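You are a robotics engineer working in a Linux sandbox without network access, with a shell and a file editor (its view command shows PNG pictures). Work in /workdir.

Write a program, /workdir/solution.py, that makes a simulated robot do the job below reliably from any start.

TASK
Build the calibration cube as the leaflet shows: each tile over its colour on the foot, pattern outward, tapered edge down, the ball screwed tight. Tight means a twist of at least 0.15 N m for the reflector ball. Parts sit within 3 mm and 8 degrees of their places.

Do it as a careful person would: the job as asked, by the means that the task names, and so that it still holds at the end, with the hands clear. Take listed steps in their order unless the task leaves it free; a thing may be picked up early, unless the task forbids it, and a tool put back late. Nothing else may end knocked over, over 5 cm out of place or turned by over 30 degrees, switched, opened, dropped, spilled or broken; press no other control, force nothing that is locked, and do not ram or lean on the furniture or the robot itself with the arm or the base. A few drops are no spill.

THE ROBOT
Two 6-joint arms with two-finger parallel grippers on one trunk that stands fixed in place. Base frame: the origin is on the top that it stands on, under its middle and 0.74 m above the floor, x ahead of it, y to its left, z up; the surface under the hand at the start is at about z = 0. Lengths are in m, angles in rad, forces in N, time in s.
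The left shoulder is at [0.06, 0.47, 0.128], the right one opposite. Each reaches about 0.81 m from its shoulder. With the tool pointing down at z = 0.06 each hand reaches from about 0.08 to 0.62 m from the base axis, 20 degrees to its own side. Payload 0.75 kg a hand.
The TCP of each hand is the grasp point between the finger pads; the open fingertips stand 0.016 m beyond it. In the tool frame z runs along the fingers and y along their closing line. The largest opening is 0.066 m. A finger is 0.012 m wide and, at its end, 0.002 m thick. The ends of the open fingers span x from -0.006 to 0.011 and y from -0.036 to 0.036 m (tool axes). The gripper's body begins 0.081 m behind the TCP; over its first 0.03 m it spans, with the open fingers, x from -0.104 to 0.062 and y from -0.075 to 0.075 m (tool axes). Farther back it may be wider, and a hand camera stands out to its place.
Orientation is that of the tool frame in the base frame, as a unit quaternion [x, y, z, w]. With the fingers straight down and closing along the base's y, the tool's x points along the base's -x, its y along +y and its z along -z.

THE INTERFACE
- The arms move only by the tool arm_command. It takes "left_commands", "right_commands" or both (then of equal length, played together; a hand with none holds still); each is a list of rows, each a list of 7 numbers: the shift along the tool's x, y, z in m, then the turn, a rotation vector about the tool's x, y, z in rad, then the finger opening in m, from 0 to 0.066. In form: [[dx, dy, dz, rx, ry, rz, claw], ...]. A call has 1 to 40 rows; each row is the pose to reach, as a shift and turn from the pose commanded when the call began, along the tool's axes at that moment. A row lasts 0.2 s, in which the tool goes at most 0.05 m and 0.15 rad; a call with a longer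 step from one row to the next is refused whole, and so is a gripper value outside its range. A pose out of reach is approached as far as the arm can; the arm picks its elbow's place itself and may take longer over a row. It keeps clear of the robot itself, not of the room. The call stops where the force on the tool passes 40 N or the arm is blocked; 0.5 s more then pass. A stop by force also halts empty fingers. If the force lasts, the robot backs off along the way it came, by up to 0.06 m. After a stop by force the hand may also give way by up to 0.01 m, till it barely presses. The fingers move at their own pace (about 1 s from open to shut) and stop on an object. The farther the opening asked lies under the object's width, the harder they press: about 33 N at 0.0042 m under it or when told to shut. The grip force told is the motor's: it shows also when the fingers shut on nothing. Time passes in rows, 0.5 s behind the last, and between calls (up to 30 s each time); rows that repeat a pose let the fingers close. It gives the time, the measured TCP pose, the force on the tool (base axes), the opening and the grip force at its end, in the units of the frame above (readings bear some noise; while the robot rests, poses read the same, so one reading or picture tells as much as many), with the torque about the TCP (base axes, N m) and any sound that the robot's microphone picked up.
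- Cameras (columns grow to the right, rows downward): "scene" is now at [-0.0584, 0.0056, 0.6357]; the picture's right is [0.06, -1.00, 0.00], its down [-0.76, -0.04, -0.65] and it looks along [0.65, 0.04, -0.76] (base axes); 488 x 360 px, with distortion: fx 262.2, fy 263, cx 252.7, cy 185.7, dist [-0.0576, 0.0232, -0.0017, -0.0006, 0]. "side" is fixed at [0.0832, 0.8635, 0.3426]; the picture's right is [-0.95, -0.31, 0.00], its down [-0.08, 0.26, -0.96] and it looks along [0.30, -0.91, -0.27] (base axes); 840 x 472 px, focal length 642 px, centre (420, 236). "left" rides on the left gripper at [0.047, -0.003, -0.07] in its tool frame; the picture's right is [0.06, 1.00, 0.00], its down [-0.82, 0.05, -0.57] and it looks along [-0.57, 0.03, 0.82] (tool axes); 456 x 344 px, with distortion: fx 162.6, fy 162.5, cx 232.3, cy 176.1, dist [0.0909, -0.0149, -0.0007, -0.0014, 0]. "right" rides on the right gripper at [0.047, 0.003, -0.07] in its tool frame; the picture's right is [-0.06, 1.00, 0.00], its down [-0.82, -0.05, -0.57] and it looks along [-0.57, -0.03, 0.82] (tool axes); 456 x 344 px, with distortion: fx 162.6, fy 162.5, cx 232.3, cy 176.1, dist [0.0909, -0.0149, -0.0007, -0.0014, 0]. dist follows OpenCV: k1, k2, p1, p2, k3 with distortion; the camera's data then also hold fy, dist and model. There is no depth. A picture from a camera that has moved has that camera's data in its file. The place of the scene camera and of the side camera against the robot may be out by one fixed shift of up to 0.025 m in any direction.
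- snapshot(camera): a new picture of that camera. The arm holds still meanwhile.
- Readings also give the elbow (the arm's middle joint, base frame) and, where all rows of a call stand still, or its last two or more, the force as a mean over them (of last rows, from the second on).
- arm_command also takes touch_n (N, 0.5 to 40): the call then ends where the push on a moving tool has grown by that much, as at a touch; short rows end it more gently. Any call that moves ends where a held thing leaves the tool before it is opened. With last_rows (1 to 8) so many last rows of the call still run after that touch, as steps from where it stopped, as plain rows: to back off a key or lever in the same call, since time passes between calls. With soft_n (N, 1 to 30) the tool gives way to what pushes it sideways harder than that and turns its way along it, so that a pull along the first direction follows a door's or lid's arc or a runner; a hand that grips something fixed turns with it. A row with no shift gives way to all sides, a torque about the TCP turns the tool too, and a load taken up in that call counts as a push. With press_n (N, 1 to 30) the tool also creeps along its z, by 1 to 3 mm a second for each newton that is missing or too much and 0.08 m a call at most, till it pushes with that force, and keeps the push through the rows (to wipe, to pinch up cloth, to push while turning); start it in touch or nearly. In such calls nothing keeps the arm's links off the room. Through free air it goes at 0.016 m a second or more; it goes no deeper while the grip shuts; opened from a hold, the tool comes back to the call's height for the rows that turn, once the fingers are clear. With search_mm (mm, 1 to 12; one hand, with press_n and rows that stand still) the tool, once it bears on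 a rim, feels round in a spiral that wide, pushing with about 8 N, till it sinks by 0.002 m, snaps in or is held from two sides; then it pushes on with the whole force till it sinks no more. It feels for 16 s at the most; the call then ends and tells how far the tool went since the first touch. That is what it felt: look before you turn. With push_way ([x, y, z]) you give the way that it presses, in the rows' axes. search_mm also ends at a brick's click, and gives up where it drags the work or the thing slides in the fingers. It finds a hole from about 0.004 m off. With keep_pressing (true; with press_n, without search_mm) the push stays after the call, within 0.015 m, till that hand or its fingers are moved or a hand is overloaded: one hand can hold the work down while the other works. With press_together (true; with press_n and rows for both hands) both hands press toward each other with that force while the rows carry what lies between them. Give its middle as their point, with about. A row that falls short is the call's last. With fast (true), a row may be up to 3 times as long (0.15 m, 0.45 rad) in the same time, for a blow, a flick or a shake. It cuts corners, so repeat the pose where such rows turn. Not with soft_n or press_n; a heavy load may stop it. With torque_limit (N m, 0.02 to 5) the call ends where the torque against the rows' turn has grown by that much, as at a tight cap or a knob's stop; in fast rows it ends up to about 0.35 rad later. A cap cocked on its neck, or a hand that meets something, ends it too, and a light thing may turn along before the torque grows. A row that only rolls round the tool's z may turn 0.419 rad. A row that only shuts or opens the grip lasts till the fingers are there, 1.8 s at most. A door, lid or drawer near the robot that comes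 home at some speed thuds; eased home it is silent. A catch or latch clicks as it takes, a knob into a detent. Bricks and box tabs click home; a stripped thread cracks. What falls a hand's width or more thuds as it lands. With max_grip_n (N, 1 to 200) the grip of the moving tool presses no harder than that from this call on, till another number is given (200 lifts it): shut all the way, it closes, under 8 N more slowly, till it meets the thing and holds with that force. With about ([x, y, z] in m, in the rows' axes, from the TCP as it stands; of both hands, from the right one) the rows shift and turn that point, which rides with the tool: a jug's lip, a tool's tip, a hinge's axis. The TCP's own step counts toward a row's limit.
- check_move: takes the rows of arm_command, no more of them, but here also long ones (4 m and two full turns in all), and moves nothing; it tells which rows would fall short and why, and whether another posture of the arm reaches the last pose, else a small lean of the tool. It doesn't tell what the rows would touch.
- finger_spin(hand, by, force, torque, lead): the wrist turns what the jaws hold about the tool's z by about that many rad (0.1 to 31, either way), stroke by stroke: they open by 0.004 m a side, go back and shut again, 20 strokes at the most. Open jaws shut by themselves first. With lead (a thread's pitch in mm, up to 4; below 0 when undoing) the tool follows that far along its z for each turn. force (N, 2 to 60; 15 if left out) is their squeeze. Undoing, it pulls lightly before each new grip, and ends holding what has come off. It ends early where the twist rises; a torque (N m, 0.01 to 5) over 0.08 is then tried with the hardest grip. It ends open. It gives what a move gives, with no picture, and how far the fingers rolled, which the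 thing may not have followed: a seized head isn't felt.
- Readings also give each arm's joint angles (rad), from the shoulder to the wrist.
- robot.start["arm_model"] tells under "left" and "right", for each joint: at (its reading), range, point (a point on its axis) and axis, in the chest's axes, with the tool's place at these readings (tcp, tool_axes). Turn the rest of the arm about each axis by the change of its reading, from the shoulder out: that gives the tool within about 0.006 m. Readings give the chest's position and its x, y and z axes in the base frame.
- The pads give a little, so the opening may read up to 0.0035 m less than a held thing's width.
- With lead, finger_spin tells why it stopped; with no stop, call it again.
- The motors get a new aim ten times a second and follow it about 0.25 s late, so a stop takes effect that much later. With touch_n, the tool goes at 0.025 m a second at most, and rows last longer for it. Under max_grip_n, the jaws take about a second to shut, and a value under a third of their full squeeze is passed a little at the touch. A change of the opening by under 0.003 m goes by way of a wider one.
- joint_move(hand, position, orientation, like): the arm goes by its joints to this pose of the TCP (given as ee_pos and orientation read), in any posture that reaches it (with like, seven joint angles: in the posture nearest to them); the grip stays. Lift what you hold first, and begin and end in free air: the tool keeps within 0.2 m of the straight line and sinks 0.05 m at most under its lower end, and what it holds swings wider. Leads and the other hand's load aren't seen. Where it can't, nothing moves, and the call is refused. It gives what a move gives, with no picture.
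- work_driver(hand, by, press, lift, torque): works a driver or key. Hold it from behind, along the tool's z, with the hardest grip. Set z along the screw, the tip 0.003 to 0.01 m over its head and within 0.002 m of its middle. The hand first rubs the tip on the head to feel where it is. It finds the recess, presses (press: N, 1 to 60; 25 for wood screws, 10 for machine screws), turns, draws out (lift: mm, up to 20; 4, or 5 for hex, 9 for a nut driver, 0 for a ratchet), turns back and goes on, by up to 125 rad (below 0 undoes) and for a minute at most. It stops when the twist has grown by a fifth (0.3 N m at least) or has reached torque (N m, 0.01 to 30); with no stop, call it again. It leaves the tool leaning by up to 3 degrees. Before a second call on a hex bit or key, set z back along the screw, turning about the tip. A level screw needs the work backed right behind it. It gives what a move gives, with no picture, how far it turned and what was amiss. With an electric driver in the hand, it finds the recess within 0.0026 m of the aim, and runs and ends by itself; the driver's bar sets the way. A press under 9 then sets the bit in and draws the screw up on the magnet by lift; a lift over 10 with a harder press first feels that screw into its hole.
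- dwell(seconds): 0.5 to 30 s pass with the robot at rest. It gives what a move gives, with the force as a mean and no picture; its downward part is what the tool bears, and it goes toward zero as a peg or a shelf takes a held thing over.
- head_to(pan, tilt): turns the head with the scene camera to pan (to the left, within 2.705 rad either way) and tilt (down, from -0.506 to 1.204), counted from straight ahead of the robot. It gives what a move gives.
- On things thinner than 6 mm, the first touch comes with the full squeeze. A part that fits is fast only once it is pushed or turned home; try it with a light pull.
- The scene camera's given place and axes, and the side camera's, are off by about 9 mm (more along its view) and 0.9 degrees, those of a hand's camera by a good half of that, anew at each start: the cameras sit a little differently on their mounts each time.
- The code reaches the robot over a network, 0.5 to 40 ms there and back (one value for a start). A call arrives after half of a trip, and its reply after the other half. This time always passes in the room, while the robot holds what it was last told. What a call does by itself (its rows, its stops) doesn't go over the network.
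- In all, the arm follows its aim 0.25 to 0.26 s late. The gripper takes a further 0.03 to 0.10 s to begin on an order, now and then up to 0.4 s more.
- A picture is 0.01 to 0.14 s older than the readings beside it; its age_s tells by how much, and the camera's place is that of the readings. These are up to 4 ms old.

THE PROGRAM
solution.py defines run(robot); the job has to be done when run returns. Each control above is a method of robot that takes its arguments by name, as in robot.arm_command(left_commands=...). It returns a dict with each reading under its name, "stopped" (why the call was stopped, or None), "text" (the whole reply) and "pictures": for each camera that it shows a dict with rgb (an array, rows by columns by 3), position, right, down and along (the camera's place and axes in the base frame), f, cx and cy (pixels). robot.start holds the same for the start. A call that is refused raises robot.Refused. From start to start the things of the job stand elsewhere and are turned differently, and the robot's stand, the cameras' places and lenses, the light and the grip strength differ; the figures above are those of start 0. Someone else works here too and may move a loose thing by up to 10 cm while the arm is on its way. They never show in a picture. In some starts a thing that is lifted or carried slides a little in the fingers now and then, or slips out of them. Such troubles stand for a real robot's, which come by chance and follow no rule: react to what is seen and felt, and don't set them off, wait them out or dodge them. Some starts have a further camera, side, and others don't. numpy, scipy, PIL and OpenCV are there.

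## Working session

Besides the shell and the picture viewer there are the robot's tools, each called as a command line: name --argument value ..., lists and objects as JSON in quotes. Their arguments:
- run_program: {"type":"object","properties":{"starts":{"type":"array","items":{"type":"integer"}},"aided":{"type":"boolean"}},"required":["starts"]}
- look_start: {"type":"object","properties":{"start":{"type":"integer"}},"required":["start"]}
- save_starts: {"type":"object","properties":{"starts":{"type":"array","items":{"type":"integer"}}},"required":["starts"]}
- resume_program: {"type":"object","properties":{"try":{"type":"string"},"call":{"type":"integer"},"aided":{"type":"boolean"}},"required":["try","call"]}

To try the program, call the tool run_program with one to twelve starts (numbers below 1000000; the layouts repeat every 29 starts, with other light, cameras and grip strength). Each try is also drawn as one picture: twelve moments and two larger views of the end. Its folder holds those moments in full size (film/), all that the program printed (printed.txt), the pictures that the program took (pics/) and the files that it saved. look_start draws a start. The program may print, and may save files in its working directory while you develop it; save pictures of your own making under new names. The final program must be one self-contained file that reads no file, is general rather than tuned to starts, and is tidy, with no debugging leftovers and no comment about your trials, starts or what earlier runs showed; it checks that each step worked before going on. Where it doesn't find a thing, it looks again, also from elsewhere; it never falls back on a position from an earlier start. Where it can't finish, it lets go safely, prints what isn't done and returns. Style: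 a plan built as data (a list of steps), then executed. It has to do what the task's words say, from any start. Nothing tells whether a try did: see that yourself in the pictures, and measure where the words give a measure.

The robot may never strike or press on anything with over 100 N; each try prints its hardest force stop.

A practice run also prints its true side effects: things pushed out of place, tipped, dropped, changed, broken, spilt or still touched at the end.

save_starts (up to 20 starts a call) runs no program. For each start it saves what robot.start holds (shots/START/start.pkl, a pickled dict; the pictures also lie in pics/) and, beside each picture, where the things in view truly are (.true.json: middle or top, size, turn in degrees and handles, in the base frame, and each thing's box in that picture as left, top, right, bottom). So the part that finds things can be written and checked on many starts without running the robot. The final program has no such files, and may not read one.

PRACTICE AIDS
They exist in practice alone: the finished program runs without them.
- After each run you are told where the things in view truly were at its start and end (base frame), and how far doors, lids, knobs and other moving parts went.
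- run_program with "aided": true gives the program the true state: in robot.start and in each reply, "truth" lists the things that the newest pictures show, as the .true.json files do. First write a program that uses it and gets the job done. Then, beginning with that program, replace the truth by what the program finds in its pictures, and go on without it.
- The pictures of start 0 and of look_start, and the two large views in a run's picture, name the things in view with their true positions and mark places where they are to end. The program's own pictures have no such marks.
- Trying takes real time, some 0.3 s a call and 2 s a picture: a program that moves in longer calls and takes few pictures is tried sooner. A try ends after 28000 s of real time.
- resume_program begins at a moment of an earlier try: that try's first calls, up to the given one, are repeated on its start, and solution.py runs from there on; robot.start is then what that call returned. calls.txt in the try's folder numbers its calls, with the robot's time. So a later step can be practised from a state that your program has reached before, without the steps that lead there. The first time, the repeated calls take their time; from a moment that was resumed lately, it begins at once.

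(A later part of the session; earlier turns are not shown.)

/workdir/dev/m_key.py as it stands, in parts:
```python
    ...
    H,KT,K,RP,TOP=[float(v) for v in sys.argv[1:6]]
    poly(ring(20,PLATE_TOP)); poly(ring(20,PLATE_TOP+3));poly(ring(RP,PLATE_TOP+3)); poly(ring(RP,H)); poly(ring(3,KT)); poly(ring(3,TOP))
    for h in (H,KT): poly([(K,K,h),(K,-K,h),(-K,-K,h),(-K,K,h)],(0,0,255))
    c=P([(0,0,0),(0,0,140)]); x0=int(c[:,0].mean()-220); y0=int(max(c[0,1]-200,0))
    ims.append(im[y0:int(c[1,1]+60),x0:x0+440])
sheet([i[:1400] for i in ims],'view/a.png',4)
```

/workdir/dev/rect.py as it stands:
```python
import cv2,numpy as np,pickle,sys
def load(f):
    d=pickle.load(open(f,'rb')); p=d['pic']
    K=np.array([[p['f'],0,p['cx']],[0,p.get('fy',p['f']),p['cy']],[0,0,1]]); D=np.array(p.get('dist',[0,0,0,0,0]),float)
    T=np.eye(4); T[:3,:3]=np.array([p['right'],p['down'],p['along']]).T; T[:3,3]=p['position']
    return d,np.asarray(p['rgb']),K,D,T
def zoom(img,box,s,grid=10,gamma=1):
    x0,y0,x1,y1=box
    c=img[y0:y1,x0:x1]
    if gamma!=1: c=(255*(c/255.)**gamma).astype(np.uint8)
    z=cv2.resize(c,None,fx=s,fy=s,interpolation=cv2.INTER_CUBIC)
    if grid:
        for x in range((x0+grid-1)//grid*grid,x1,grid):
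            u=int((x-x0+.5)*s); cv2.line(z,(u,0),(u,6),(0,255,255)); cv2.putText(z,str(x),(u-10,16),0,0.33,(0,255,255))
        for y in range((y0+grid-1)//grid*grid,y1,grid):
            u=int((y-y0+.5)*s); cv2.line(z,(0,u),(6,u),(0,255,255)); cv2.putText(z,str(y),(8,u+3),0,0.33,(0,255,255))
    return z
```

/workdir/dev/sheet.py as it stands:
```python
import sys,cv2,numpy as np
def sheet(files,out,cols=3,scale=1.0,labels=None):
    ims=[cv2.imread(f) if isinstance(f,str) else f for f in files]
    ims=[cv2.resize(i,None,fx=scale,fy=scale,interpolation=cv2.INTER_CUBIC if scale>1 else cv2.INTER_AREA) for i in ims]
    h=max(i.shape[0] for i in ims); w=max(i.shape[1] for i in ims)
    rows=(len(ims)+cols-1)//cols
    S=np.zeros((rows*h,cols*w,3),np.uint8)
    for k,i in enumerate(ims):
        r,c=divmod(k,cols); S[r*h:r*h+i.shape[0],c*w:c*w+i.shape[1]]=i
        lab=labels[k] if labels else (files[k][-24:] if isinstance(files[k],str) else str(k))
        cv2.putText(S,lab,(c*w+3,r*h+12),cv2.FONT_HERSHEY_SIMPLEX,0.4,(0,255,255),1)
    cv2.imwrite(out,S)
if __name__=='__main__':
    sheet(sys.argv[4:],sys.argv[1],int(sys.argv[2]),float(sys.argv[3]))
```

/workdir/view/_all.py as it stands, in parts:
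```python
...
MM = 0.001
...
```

View /workdir/view/a.png

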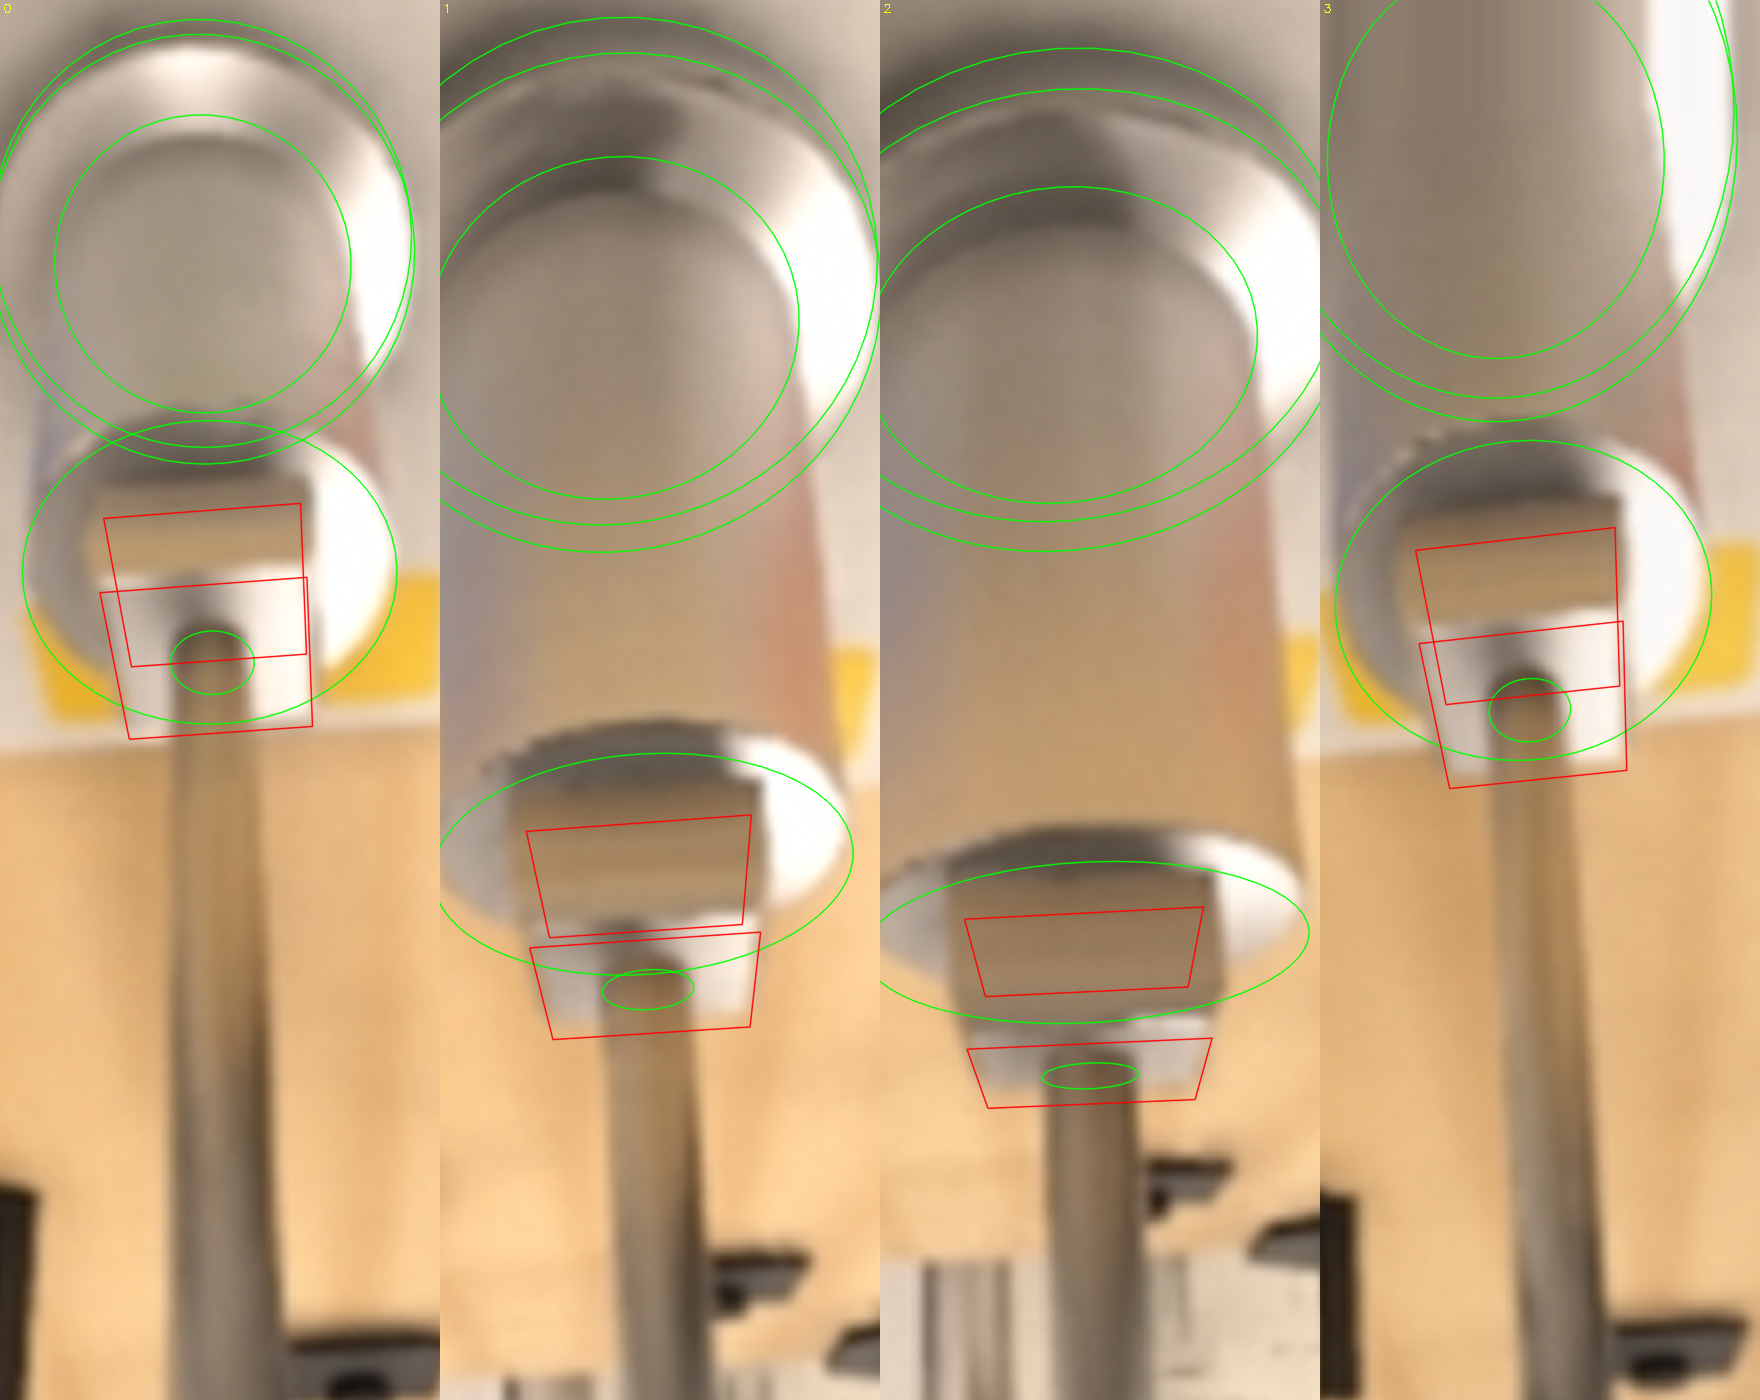

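```bash
cd /workdir && sed -i 's/poly(ring(20,PLATE_TOP)); poly(ring(20,PLATE_TOP+3));poly(ring(RP,PLATE_TOP+3));/poly(ring(20,PLATE_TOP+5));poly(ring(RP,PLATE_TOP+5));/; s/ims.append(im\[y0:int(c\[1,1\]+60),x0:x0+440\])/q=P([(0,0,62),(0,0,135)]).astype(int); ims.append(cv2.resize(im[q[0,1]-200:q[0,1]+200,q[0,0]-220:q[0,0]+220],None,fx=1,fy=1)); tops.append(im[max(0,q[1,1]-200):q[1,1]+200,q[1,0]-220:q[1,0]+220] if q[1,1]<im.shape[0]+100 else np.zeros((9,9,3),np.uint8))/; s/^ims=\[\]/ims=[];tops=[]/; s/sheet(\[i\[:1400\] for i in ims\]/sheet(ims+tops/' dev/m_key.py && python3 dev/m_key.py 58 67 7.7 14 139
```

```text
s004 [ 2.534 -1.923  0.907 -1.632 -0.753  0.953] [393] [405] 0.29999810931589743 cam in foot [ -4.671 -64.398 138.845]
s005 [-4.472  2.129  1.299 -1.036  0.073  2.012] [308] [316] 0.2925744008613388 cam in foot [ -0.516 -78.742 105.391]
s006 [-5.559  3.673  1.004 -0.873  0.286  2.19 ] [320] [332] 0.28517701825336794 cam in foot [  0.117 -78.441  89.701]
s007 [-2.396 -1.157  0.673 -1.484 -0.485  1.902] [225] [227] 0.28993289827820073 cam in foot [ -3.32  -79.472 141.889]
```

View /workdir/view/a.png

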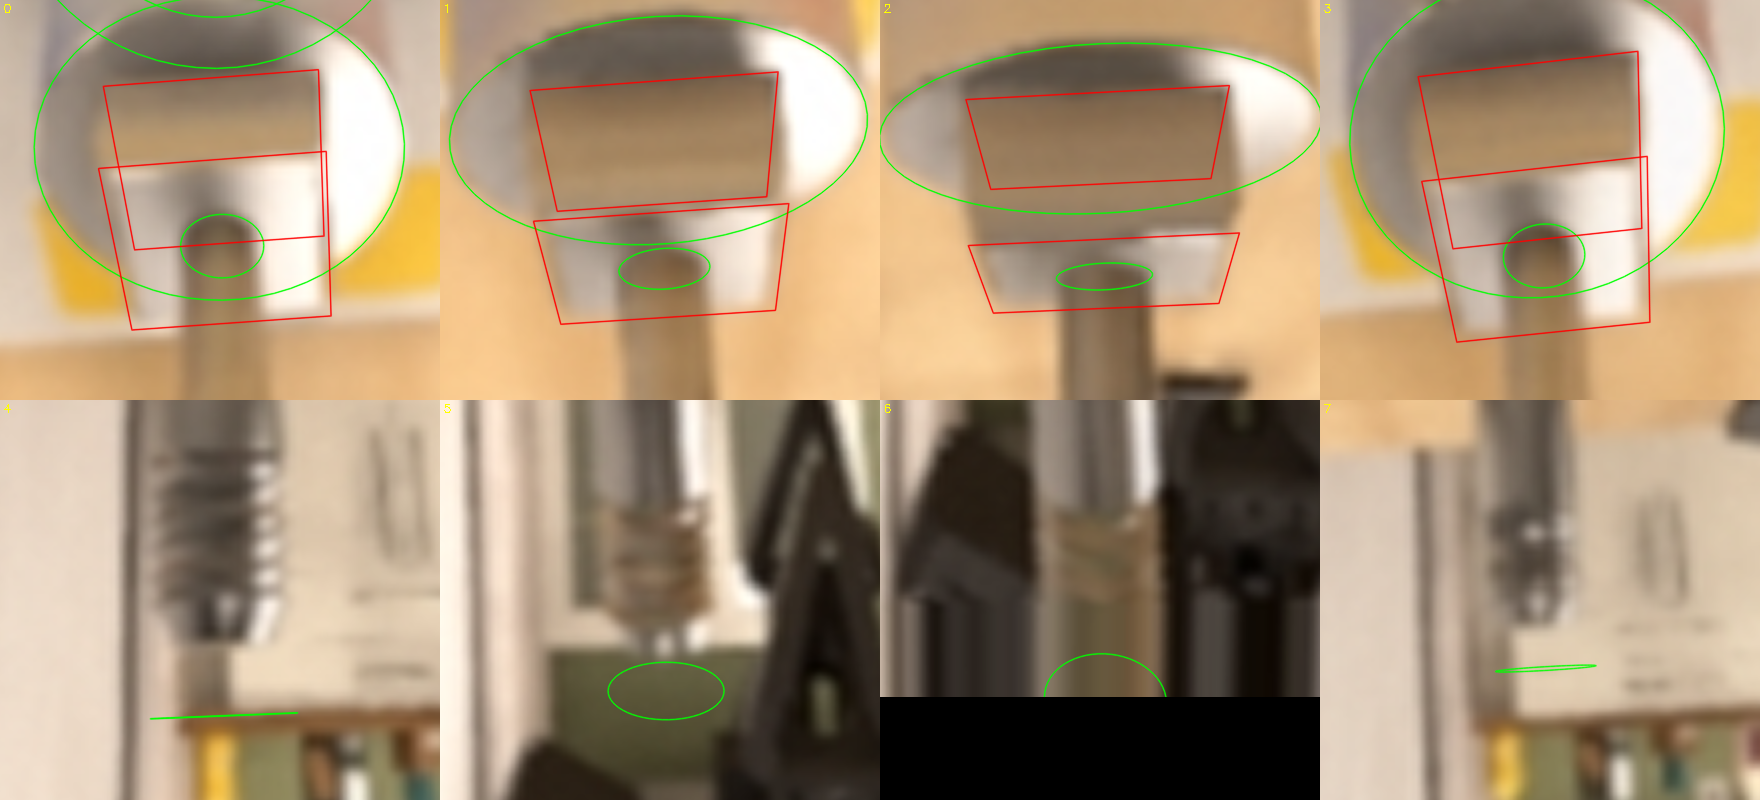

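```bash
cd /workdir/runs/007_start0 && ls s*png && python3 ../../dev/sheet.py ../../view/a.png 4 0.55 s*side.png; cat printed.txt
```

```text
s000_calib_left.png
s001_calib_right.png
s002_rame_left.png
s003_rame_left.png
s004_rame_left.png
s005_pre_left.png
s006_pre_side.png
s007_shut_left.png
s008_rame_0_-15_side.png
s009_rame_0_-50_side.png
s010_rame_90_-15_side.png
s011_rame_45_-15_side.png
s012_rame_90_-50_side.png
s013_rame_held_left.png
s014_lid_left.png
s015_lid_left.png
s016_lid_left.png
s017_pre_left.png
s018_pre_side.png
s019_shut_left.png
s020_lid_0_-15_side.png
s021_lid_0_-50_side.png
s022_lid_90_-15_side.png
s023_lid_45_-15_side.png
s024_lid_90_-50_side.png
s025_lid_held_left.png
s026_ball_left.png
s027_ball_left.png
s028_ball_left.png
s029_pre_left.png
s030_pre_side.png
s031_shut_left.png
s032_ball_0_-15_side.png
s033_ball_0_-50_side.png
s034_ball_90_-15_side.png
s035_ball_45_-15_side.png
s036_ball_90_-50_side.png
s037_ball_held_left.png
mount left [-3.56 -5.32  8.61 -0.49  0.04 -0.17] [142] [144]
mount right [ 1.36  0.55 -7.12 -0.51  0.5   0.06] [105] [109]
locate rame [ 5.15  3.76  0.1   2.27 -1.38 -3.2 ] [233] [253] 0.31 err [0.07 0.06 0.19 0.09 0.09 0.06]
locate rame [-0.61 -0.37  0.27  0.13  0.03 -0.11] [291] [320] 0.32 err [0.04 0.05 0.11 0.07 0.06 0.05]
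locate rame [-2.25 -3.29 -0.11 -0.24  0.18 -0.31] [398] [567] 0.3 err [0.02 0.03 0.04 0.05 0.04 0.06]
at [-0.15  1.46  0.12 -0.33  0.28  0.22]
width 0.0577 33.2
width 0.0577
skip 0 25
skip 90 25
locate lid [ 9.4  -0.03  0.85  0.88 -1.61 -3.81] [119] [119] 0.25 err [0.25 0.07 0.82 0.63 0.45 0.14]
locate lid [-1.61 -0.23 -0.26  0.51  0.02 -0.28] [140] [140] 0.22 err [0.16 0.05 0.58 0.45 0.31 0.1 ]
locate lid [-2.28 -1.39 -0.54 -0.08 -0.01 -0.43] [161] [161] 0.27 err [0.1  0.03 0.29 0.31 0.16 0.08]
at [-0.27  0.8   0.69 -0.12 -0.16 -0.02]
width 0.0207 32.1
width 0.0207
skip 0 25
skip 90 25
locate ball [ 2.36  8.43  2.24  2.25 -0.74 -0.05] [38] [40] 0.32 err [0.54 0.31 1.61 0.63 0.5  1.91]
locate ball [-1.08 -1.99 -0.88  1.   -0.4   0.03] [43] [46] 0.48 err [0.41 0.29 1.09 0.65 0.46 0.98]
locate ball [-0.02 -2.32 -0.54  1.49 -0.78 -0.16] [59] [64] 0.47 err [0.31 0.19 0.6  0.43 0.34 0.93]
at [ 0.35 -1.14 -0.47  0.23  0.11  0.34]
width 0.0232 32.9
width 0.0232
skip 0 25
skip 90 25
```

View /workdir/view/a.png

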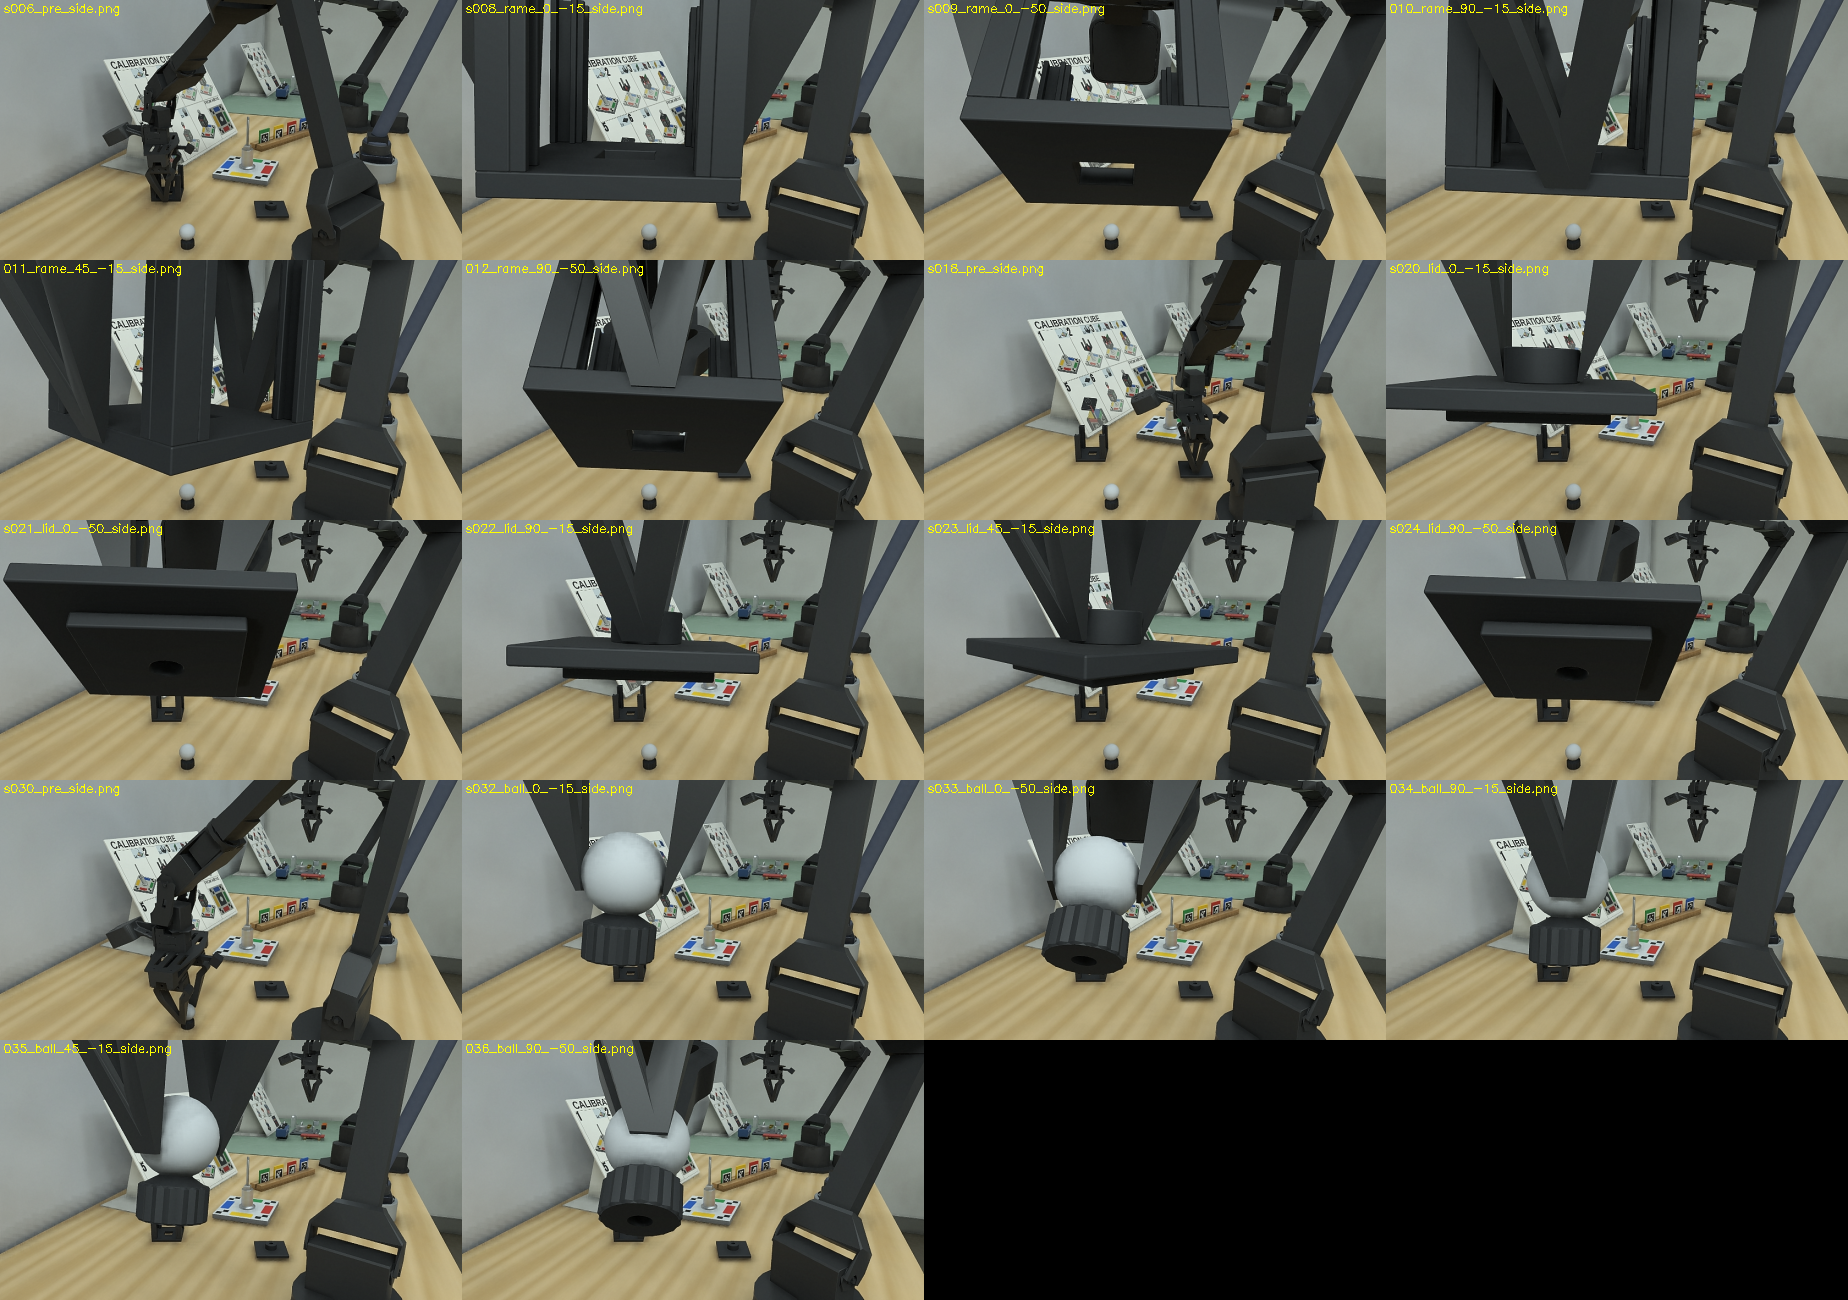

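```bash
cd /workdir && python3 - <<'E'
import sys; sys.path.insert(0,'dev')
from rect import *
from sheet import sheet
ims=[]
for f,box in (('s009_rame_0_-50',(40,0,600,400)),('s008_rame_0_-15',(0,0,560,400))):
    d,img,K,D,T=load(f'runs/007_start0/{f}_side.pkl'); ims.append(zoom(img[...,::-1],box,3,20,0.5))
cv2.imwrite('view/a.png',ims[0]); cv2.imwrite('view/b.png',ims[1]); print(K,D,img.shape)
ims=[]
for f,box in (('s021_lid_0_-50',(0,60,560,340)),('s022_lid_90_-15',(50,140,610,320))):
    d,img,K,D,T=load(f'runs/007_start0/{f}_side.pkl'); ims.append(zoom(img[...,::-1],box,3,20,0.5))
cv2.imwrite('view/c.png',np.vstack(ims))
E
```

```text
[[642.2   0.  420. ]
 [  0.  642.2 236. ]
 [  0.    0.    1. ]] [0. 0. 0. 0. 0.] (472, 840, 3)
```

View /workdir/view/a.png

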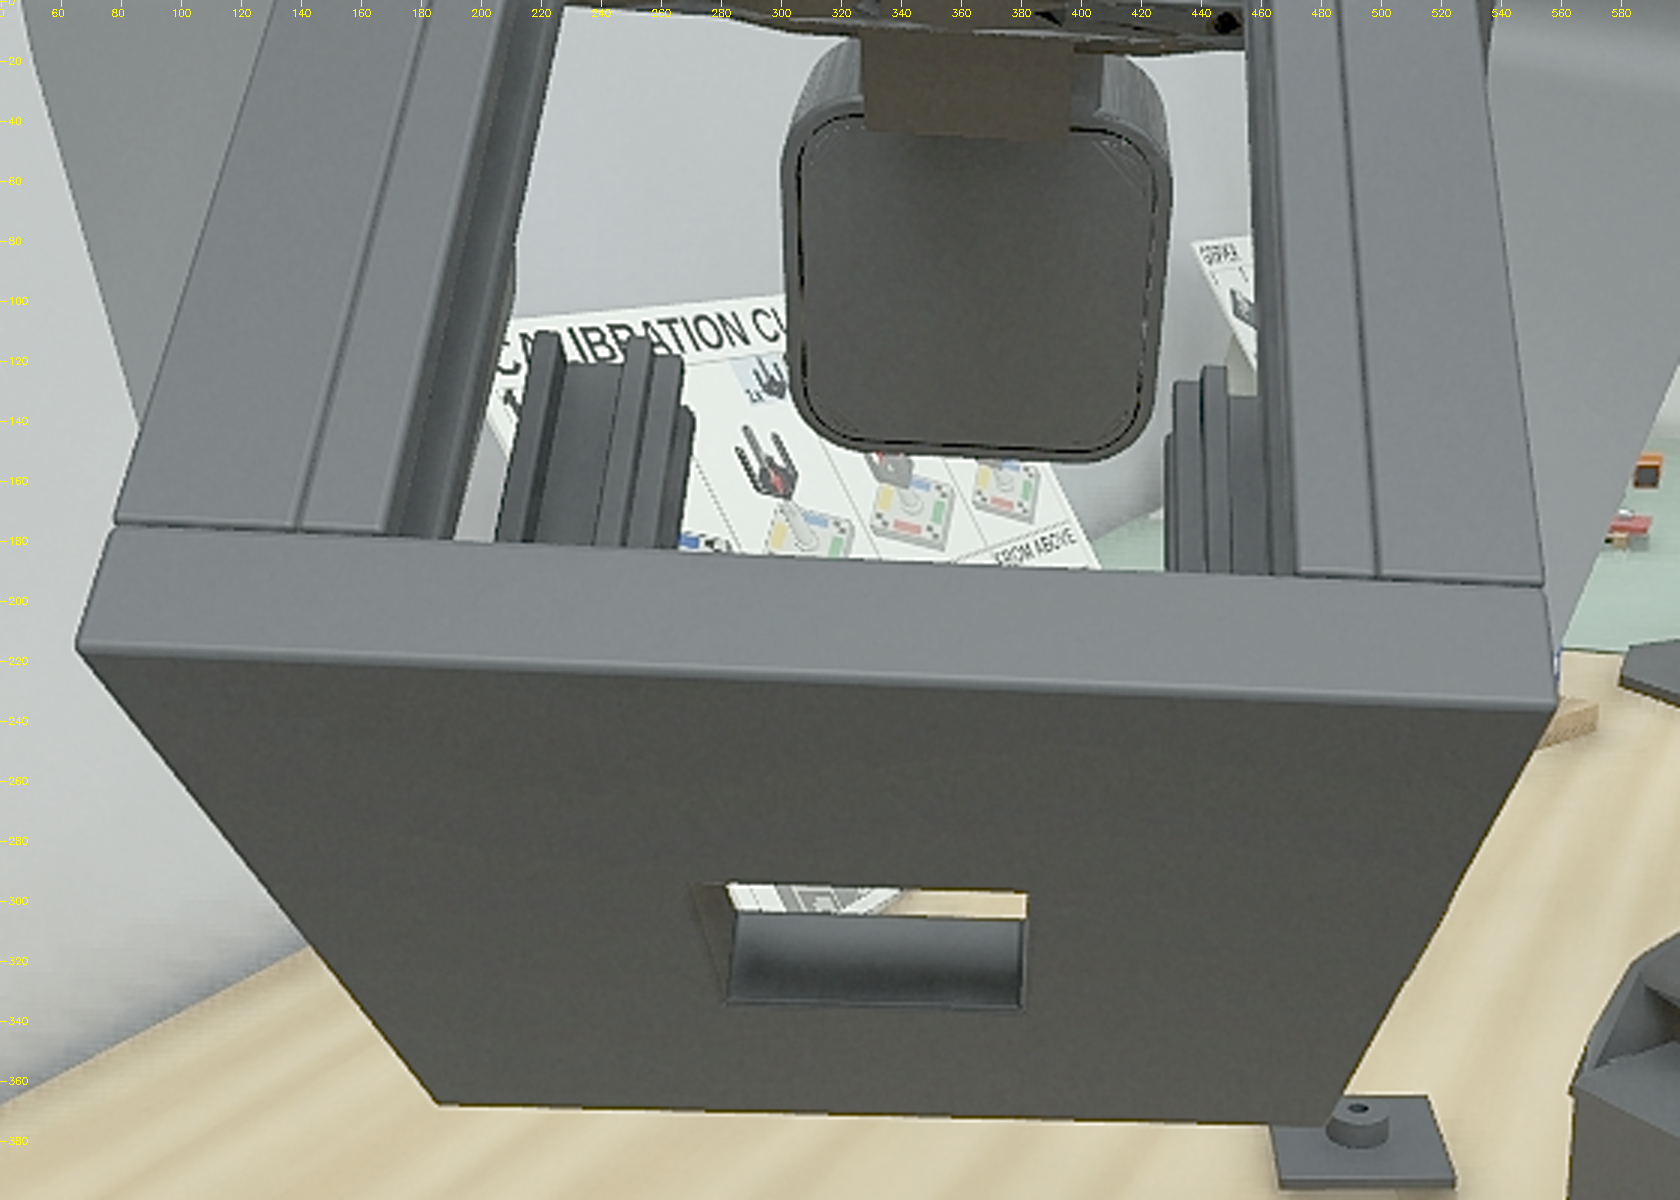

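View /workdir/view/b.png

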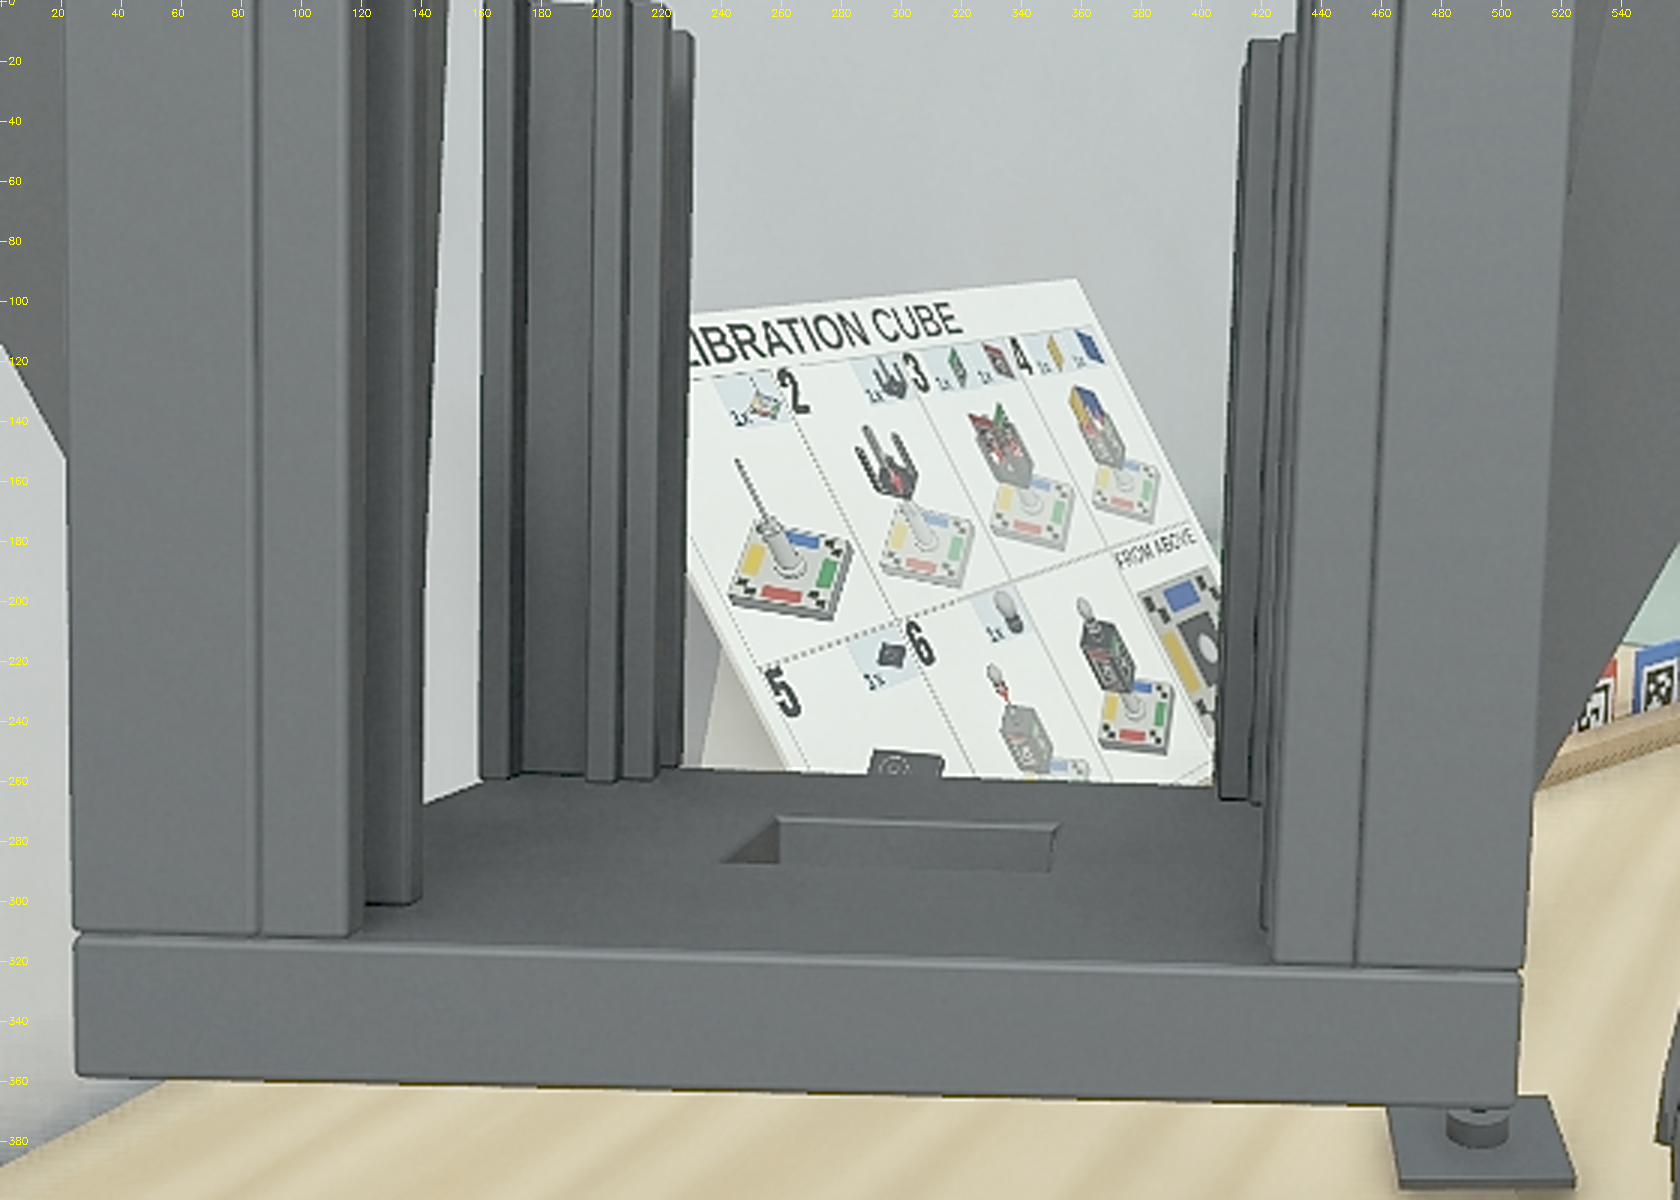

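View /workdir/view/c.png

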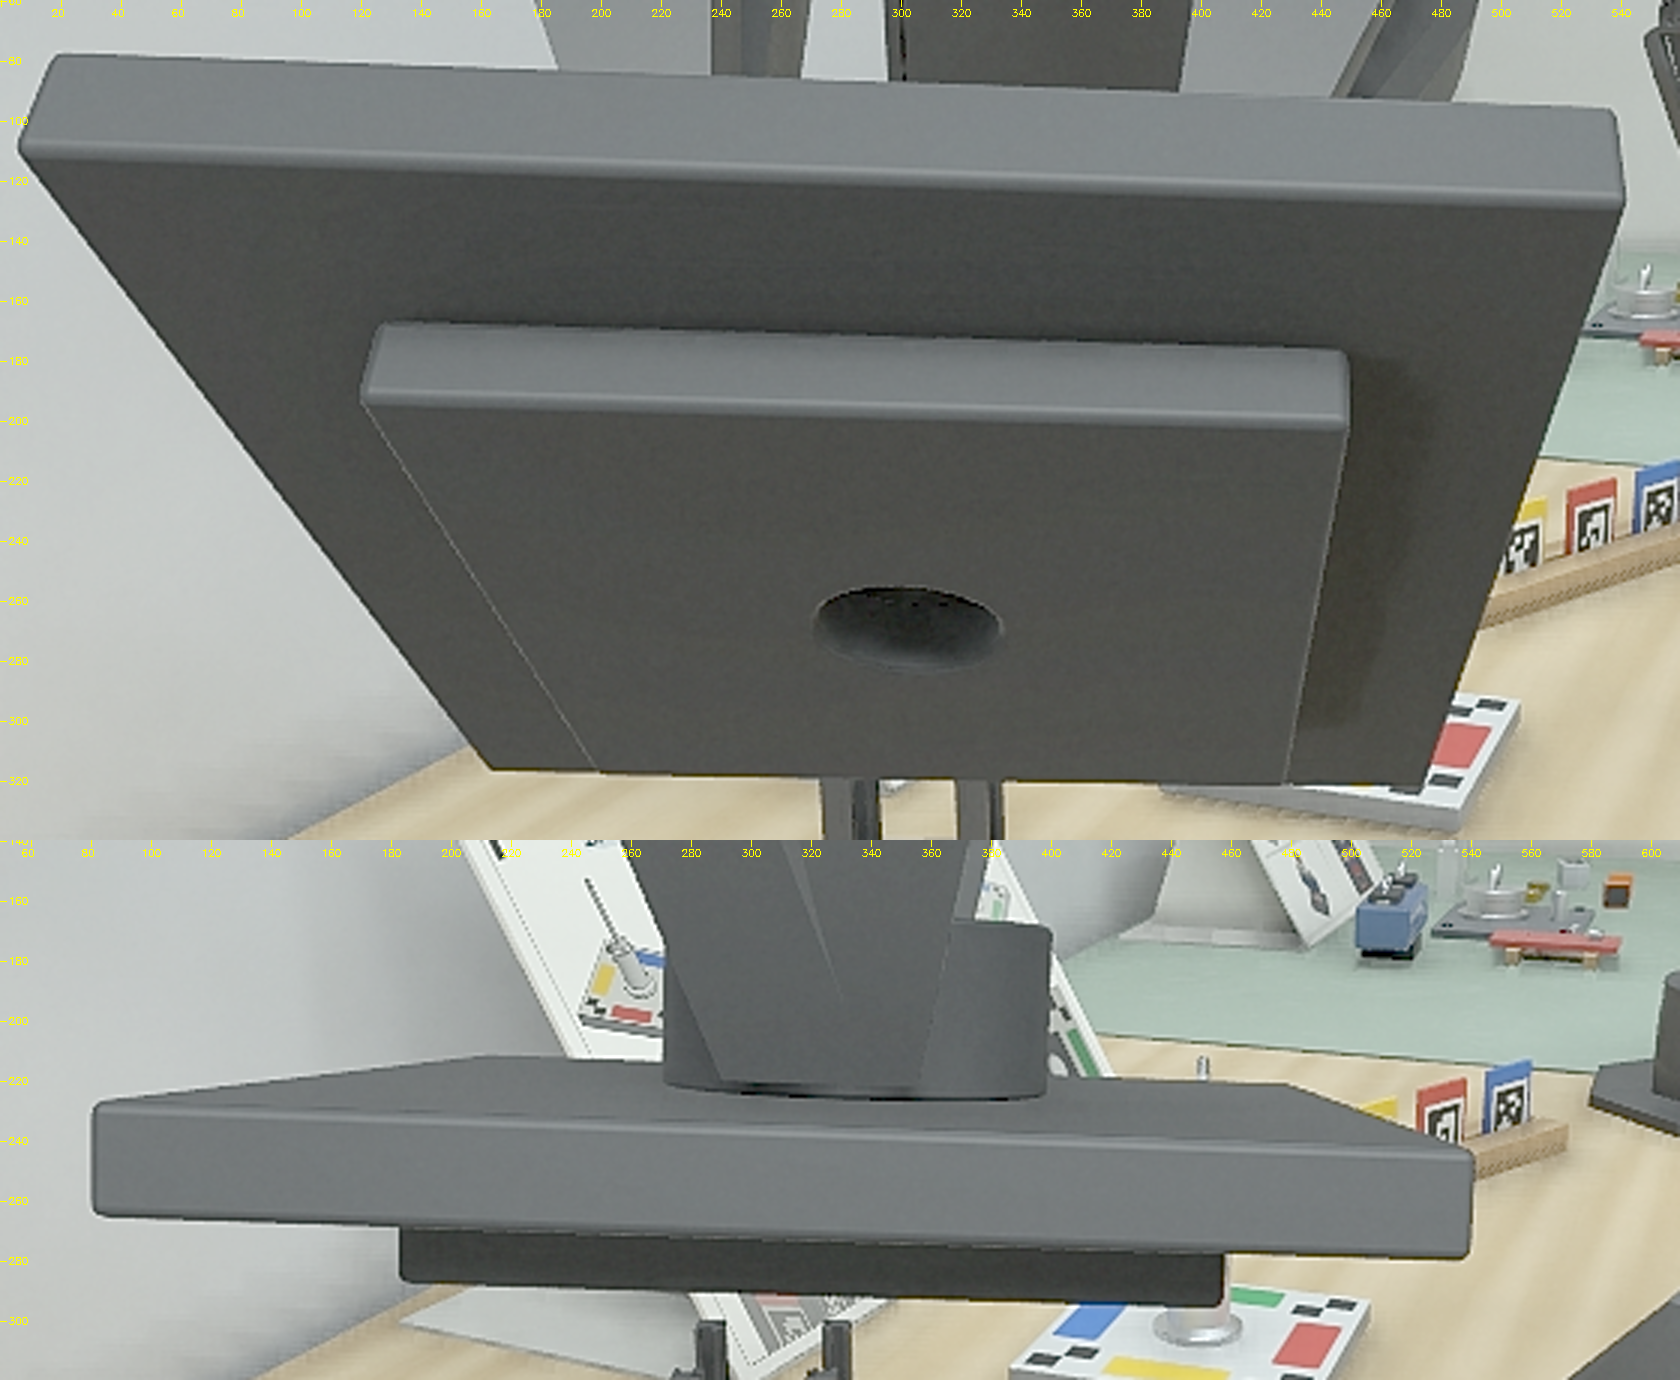

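```bash
cd /workdir && python3 - <<'E'
import sys; sys.path.insert(0,'dev')
from vis import *
from scipy.optimize import least_squares
K=np.array([[642.2,0,420],[0,642.2,236],[0,0,1]])
def solve(fn,px,p0,org,names,s=3):
    uv=(np.array(px,float)+.5)/s-.5+org
    ok,r,t=cv2.solvePnP(np.array(fn(*p0),float)*MM,uv,K,None,flags=cv2.SOLVEPNP_SQPNP)
    res=lambda x:(cv2.projectPoints(np.array(fn(*x[6:]),float)*MM,x[:3],x[3:6],K,None)[0][:,0]-uv).ravel()
    o=least_squares(res,np.r_[r.ravel(),t.ravel(),p0]); print(dict(zip(names.split(),o.x[6:].round(2))),np.abs(o.fun).max().round(2)); return o.x
H=29.3
# frame from below: x right, y away, z up
solve(lambda h,b,p,l:[(-H,-H,0),(H,-H,0),(H,H,0),(-H,H,0),(-h,-h,0),(h,-h,0),(h,h,0),(-h,h,0),(-H,-H,b),(H,-H,b),(-p,-H,b),(p,-H,b),(-l,-H,b),(l,-H,b)],
 [(73,650),(1558,712),(1322,1126),(438,1104),(690,882),(1029,892),(1023,1009),(725,1002),(113,525),(1544,585),(298,531),(1378,578),(385,534),(1296,574)],[8,6,22,18],(40,0),'hole base post lip')
x=solve(lambda h,b,p,l,il,iy,fl,fi:[(-H,-H,0),(H,-H,0),(-H,-H,b),(H,-H,b),(-p,-H,b),(p,-H,b),(-l,-H,b),(l,-H,b),(-h,-h,b),(h,-h,b),(h,h,b),(-h,h,b),(-H,l,b),(-fl,l,b),(-fi,l,b),(-il,l,b),(-l,-iy,b)],
 [(75,1077),(1516,1109),(74,934),(1524,969),(259,937),(1357,967),(350,939),(1268,965),(720,863),(1050,872),(1061,823),(779,817),(481,779),(514,779),(584,781),(617,782),(409,905)],[8,6,22,18,20,21,27,22],(0,0),'hole base post lip il iy fl fi')
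solve(lambda t,p,d,r:[(-H,-H,0),(H,-H,0),(H,H,0),(-H,H,0),(-H,-H,t),(H,-H,t),(-p,-p,0),(p,-p,0),(-p,-p,-d),(p,-p,-d),(p,p,-d),(-p,p,-d),(-r,0,-d),(r,0,-d)],
 [(16,153),(1627,208),(1421,787),(492,769),(56,54),(1614,109),(381,321),(1348,351),(360,402),(1350,431),(1284,785),(599,771),(812,625),(1004,631)],[5,20,4,4],(0,60),'plate plug depth bore')
solve(lambda t,p,d,r,b:[(-H,-H,0),(H,-H,0),(-H,-H,t),(H,-H,t),(H,H,t),(-H,H,t),(-p,-p,-d),(p,-p,-d),(-r,0,t),(r,0,t),(r,0,b)],
 [(92,376),(1469,420),(92,263),(1474,311),(1290,244),(480,216),(399,442),(1224,467),(663,243),(1047,254),(1052,88)],[5,20,4,11,15],(50,140),'plate plug depth boss bosstop')
import rect
ims=[]
for f,box in (('s032_ball_0_-15',(190,70,400,360)),('s036_ball_90_-50',(220,90,430,380))):
    d,img,K,D,T=rect.load(f'runs/007_start0/{f}_side.pkl'); ims.append(rect.zoom(img[...,::-1],box,4,20,0.5))
cv2.imwrite('view/c.png',np.hstack(ims))
E
```

```text
{'hole': np.float64(8.37), 'base': np.float64(5.97), 'post': np.float64(22.13), 'lip': np.float64(18.67)} 0.89
{'hole': np.float64(8.44), 'base': np.float64(5.91), 'post': np.float64(22.19), 'lip': np.float64(18.6), 'il': np.float64(20.71), 'iy': np.float64(22.77), 'fl': np.float64(27.24), 'fi': np.float64(22.81)} 1.4
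{'plate': np.float64(4.89), 'plug': np.float64(19.65), 'depth': np.float64(3.92), 'bore': np.float64(4.67)} 0.88
{'plate': np.float64(4.79), 'plug': np.float64(19.66), 'depth': np.float64(3.97), 'boss': np.float64(11.04), 'bosstop': np.float64(14.57)} 1.01
```

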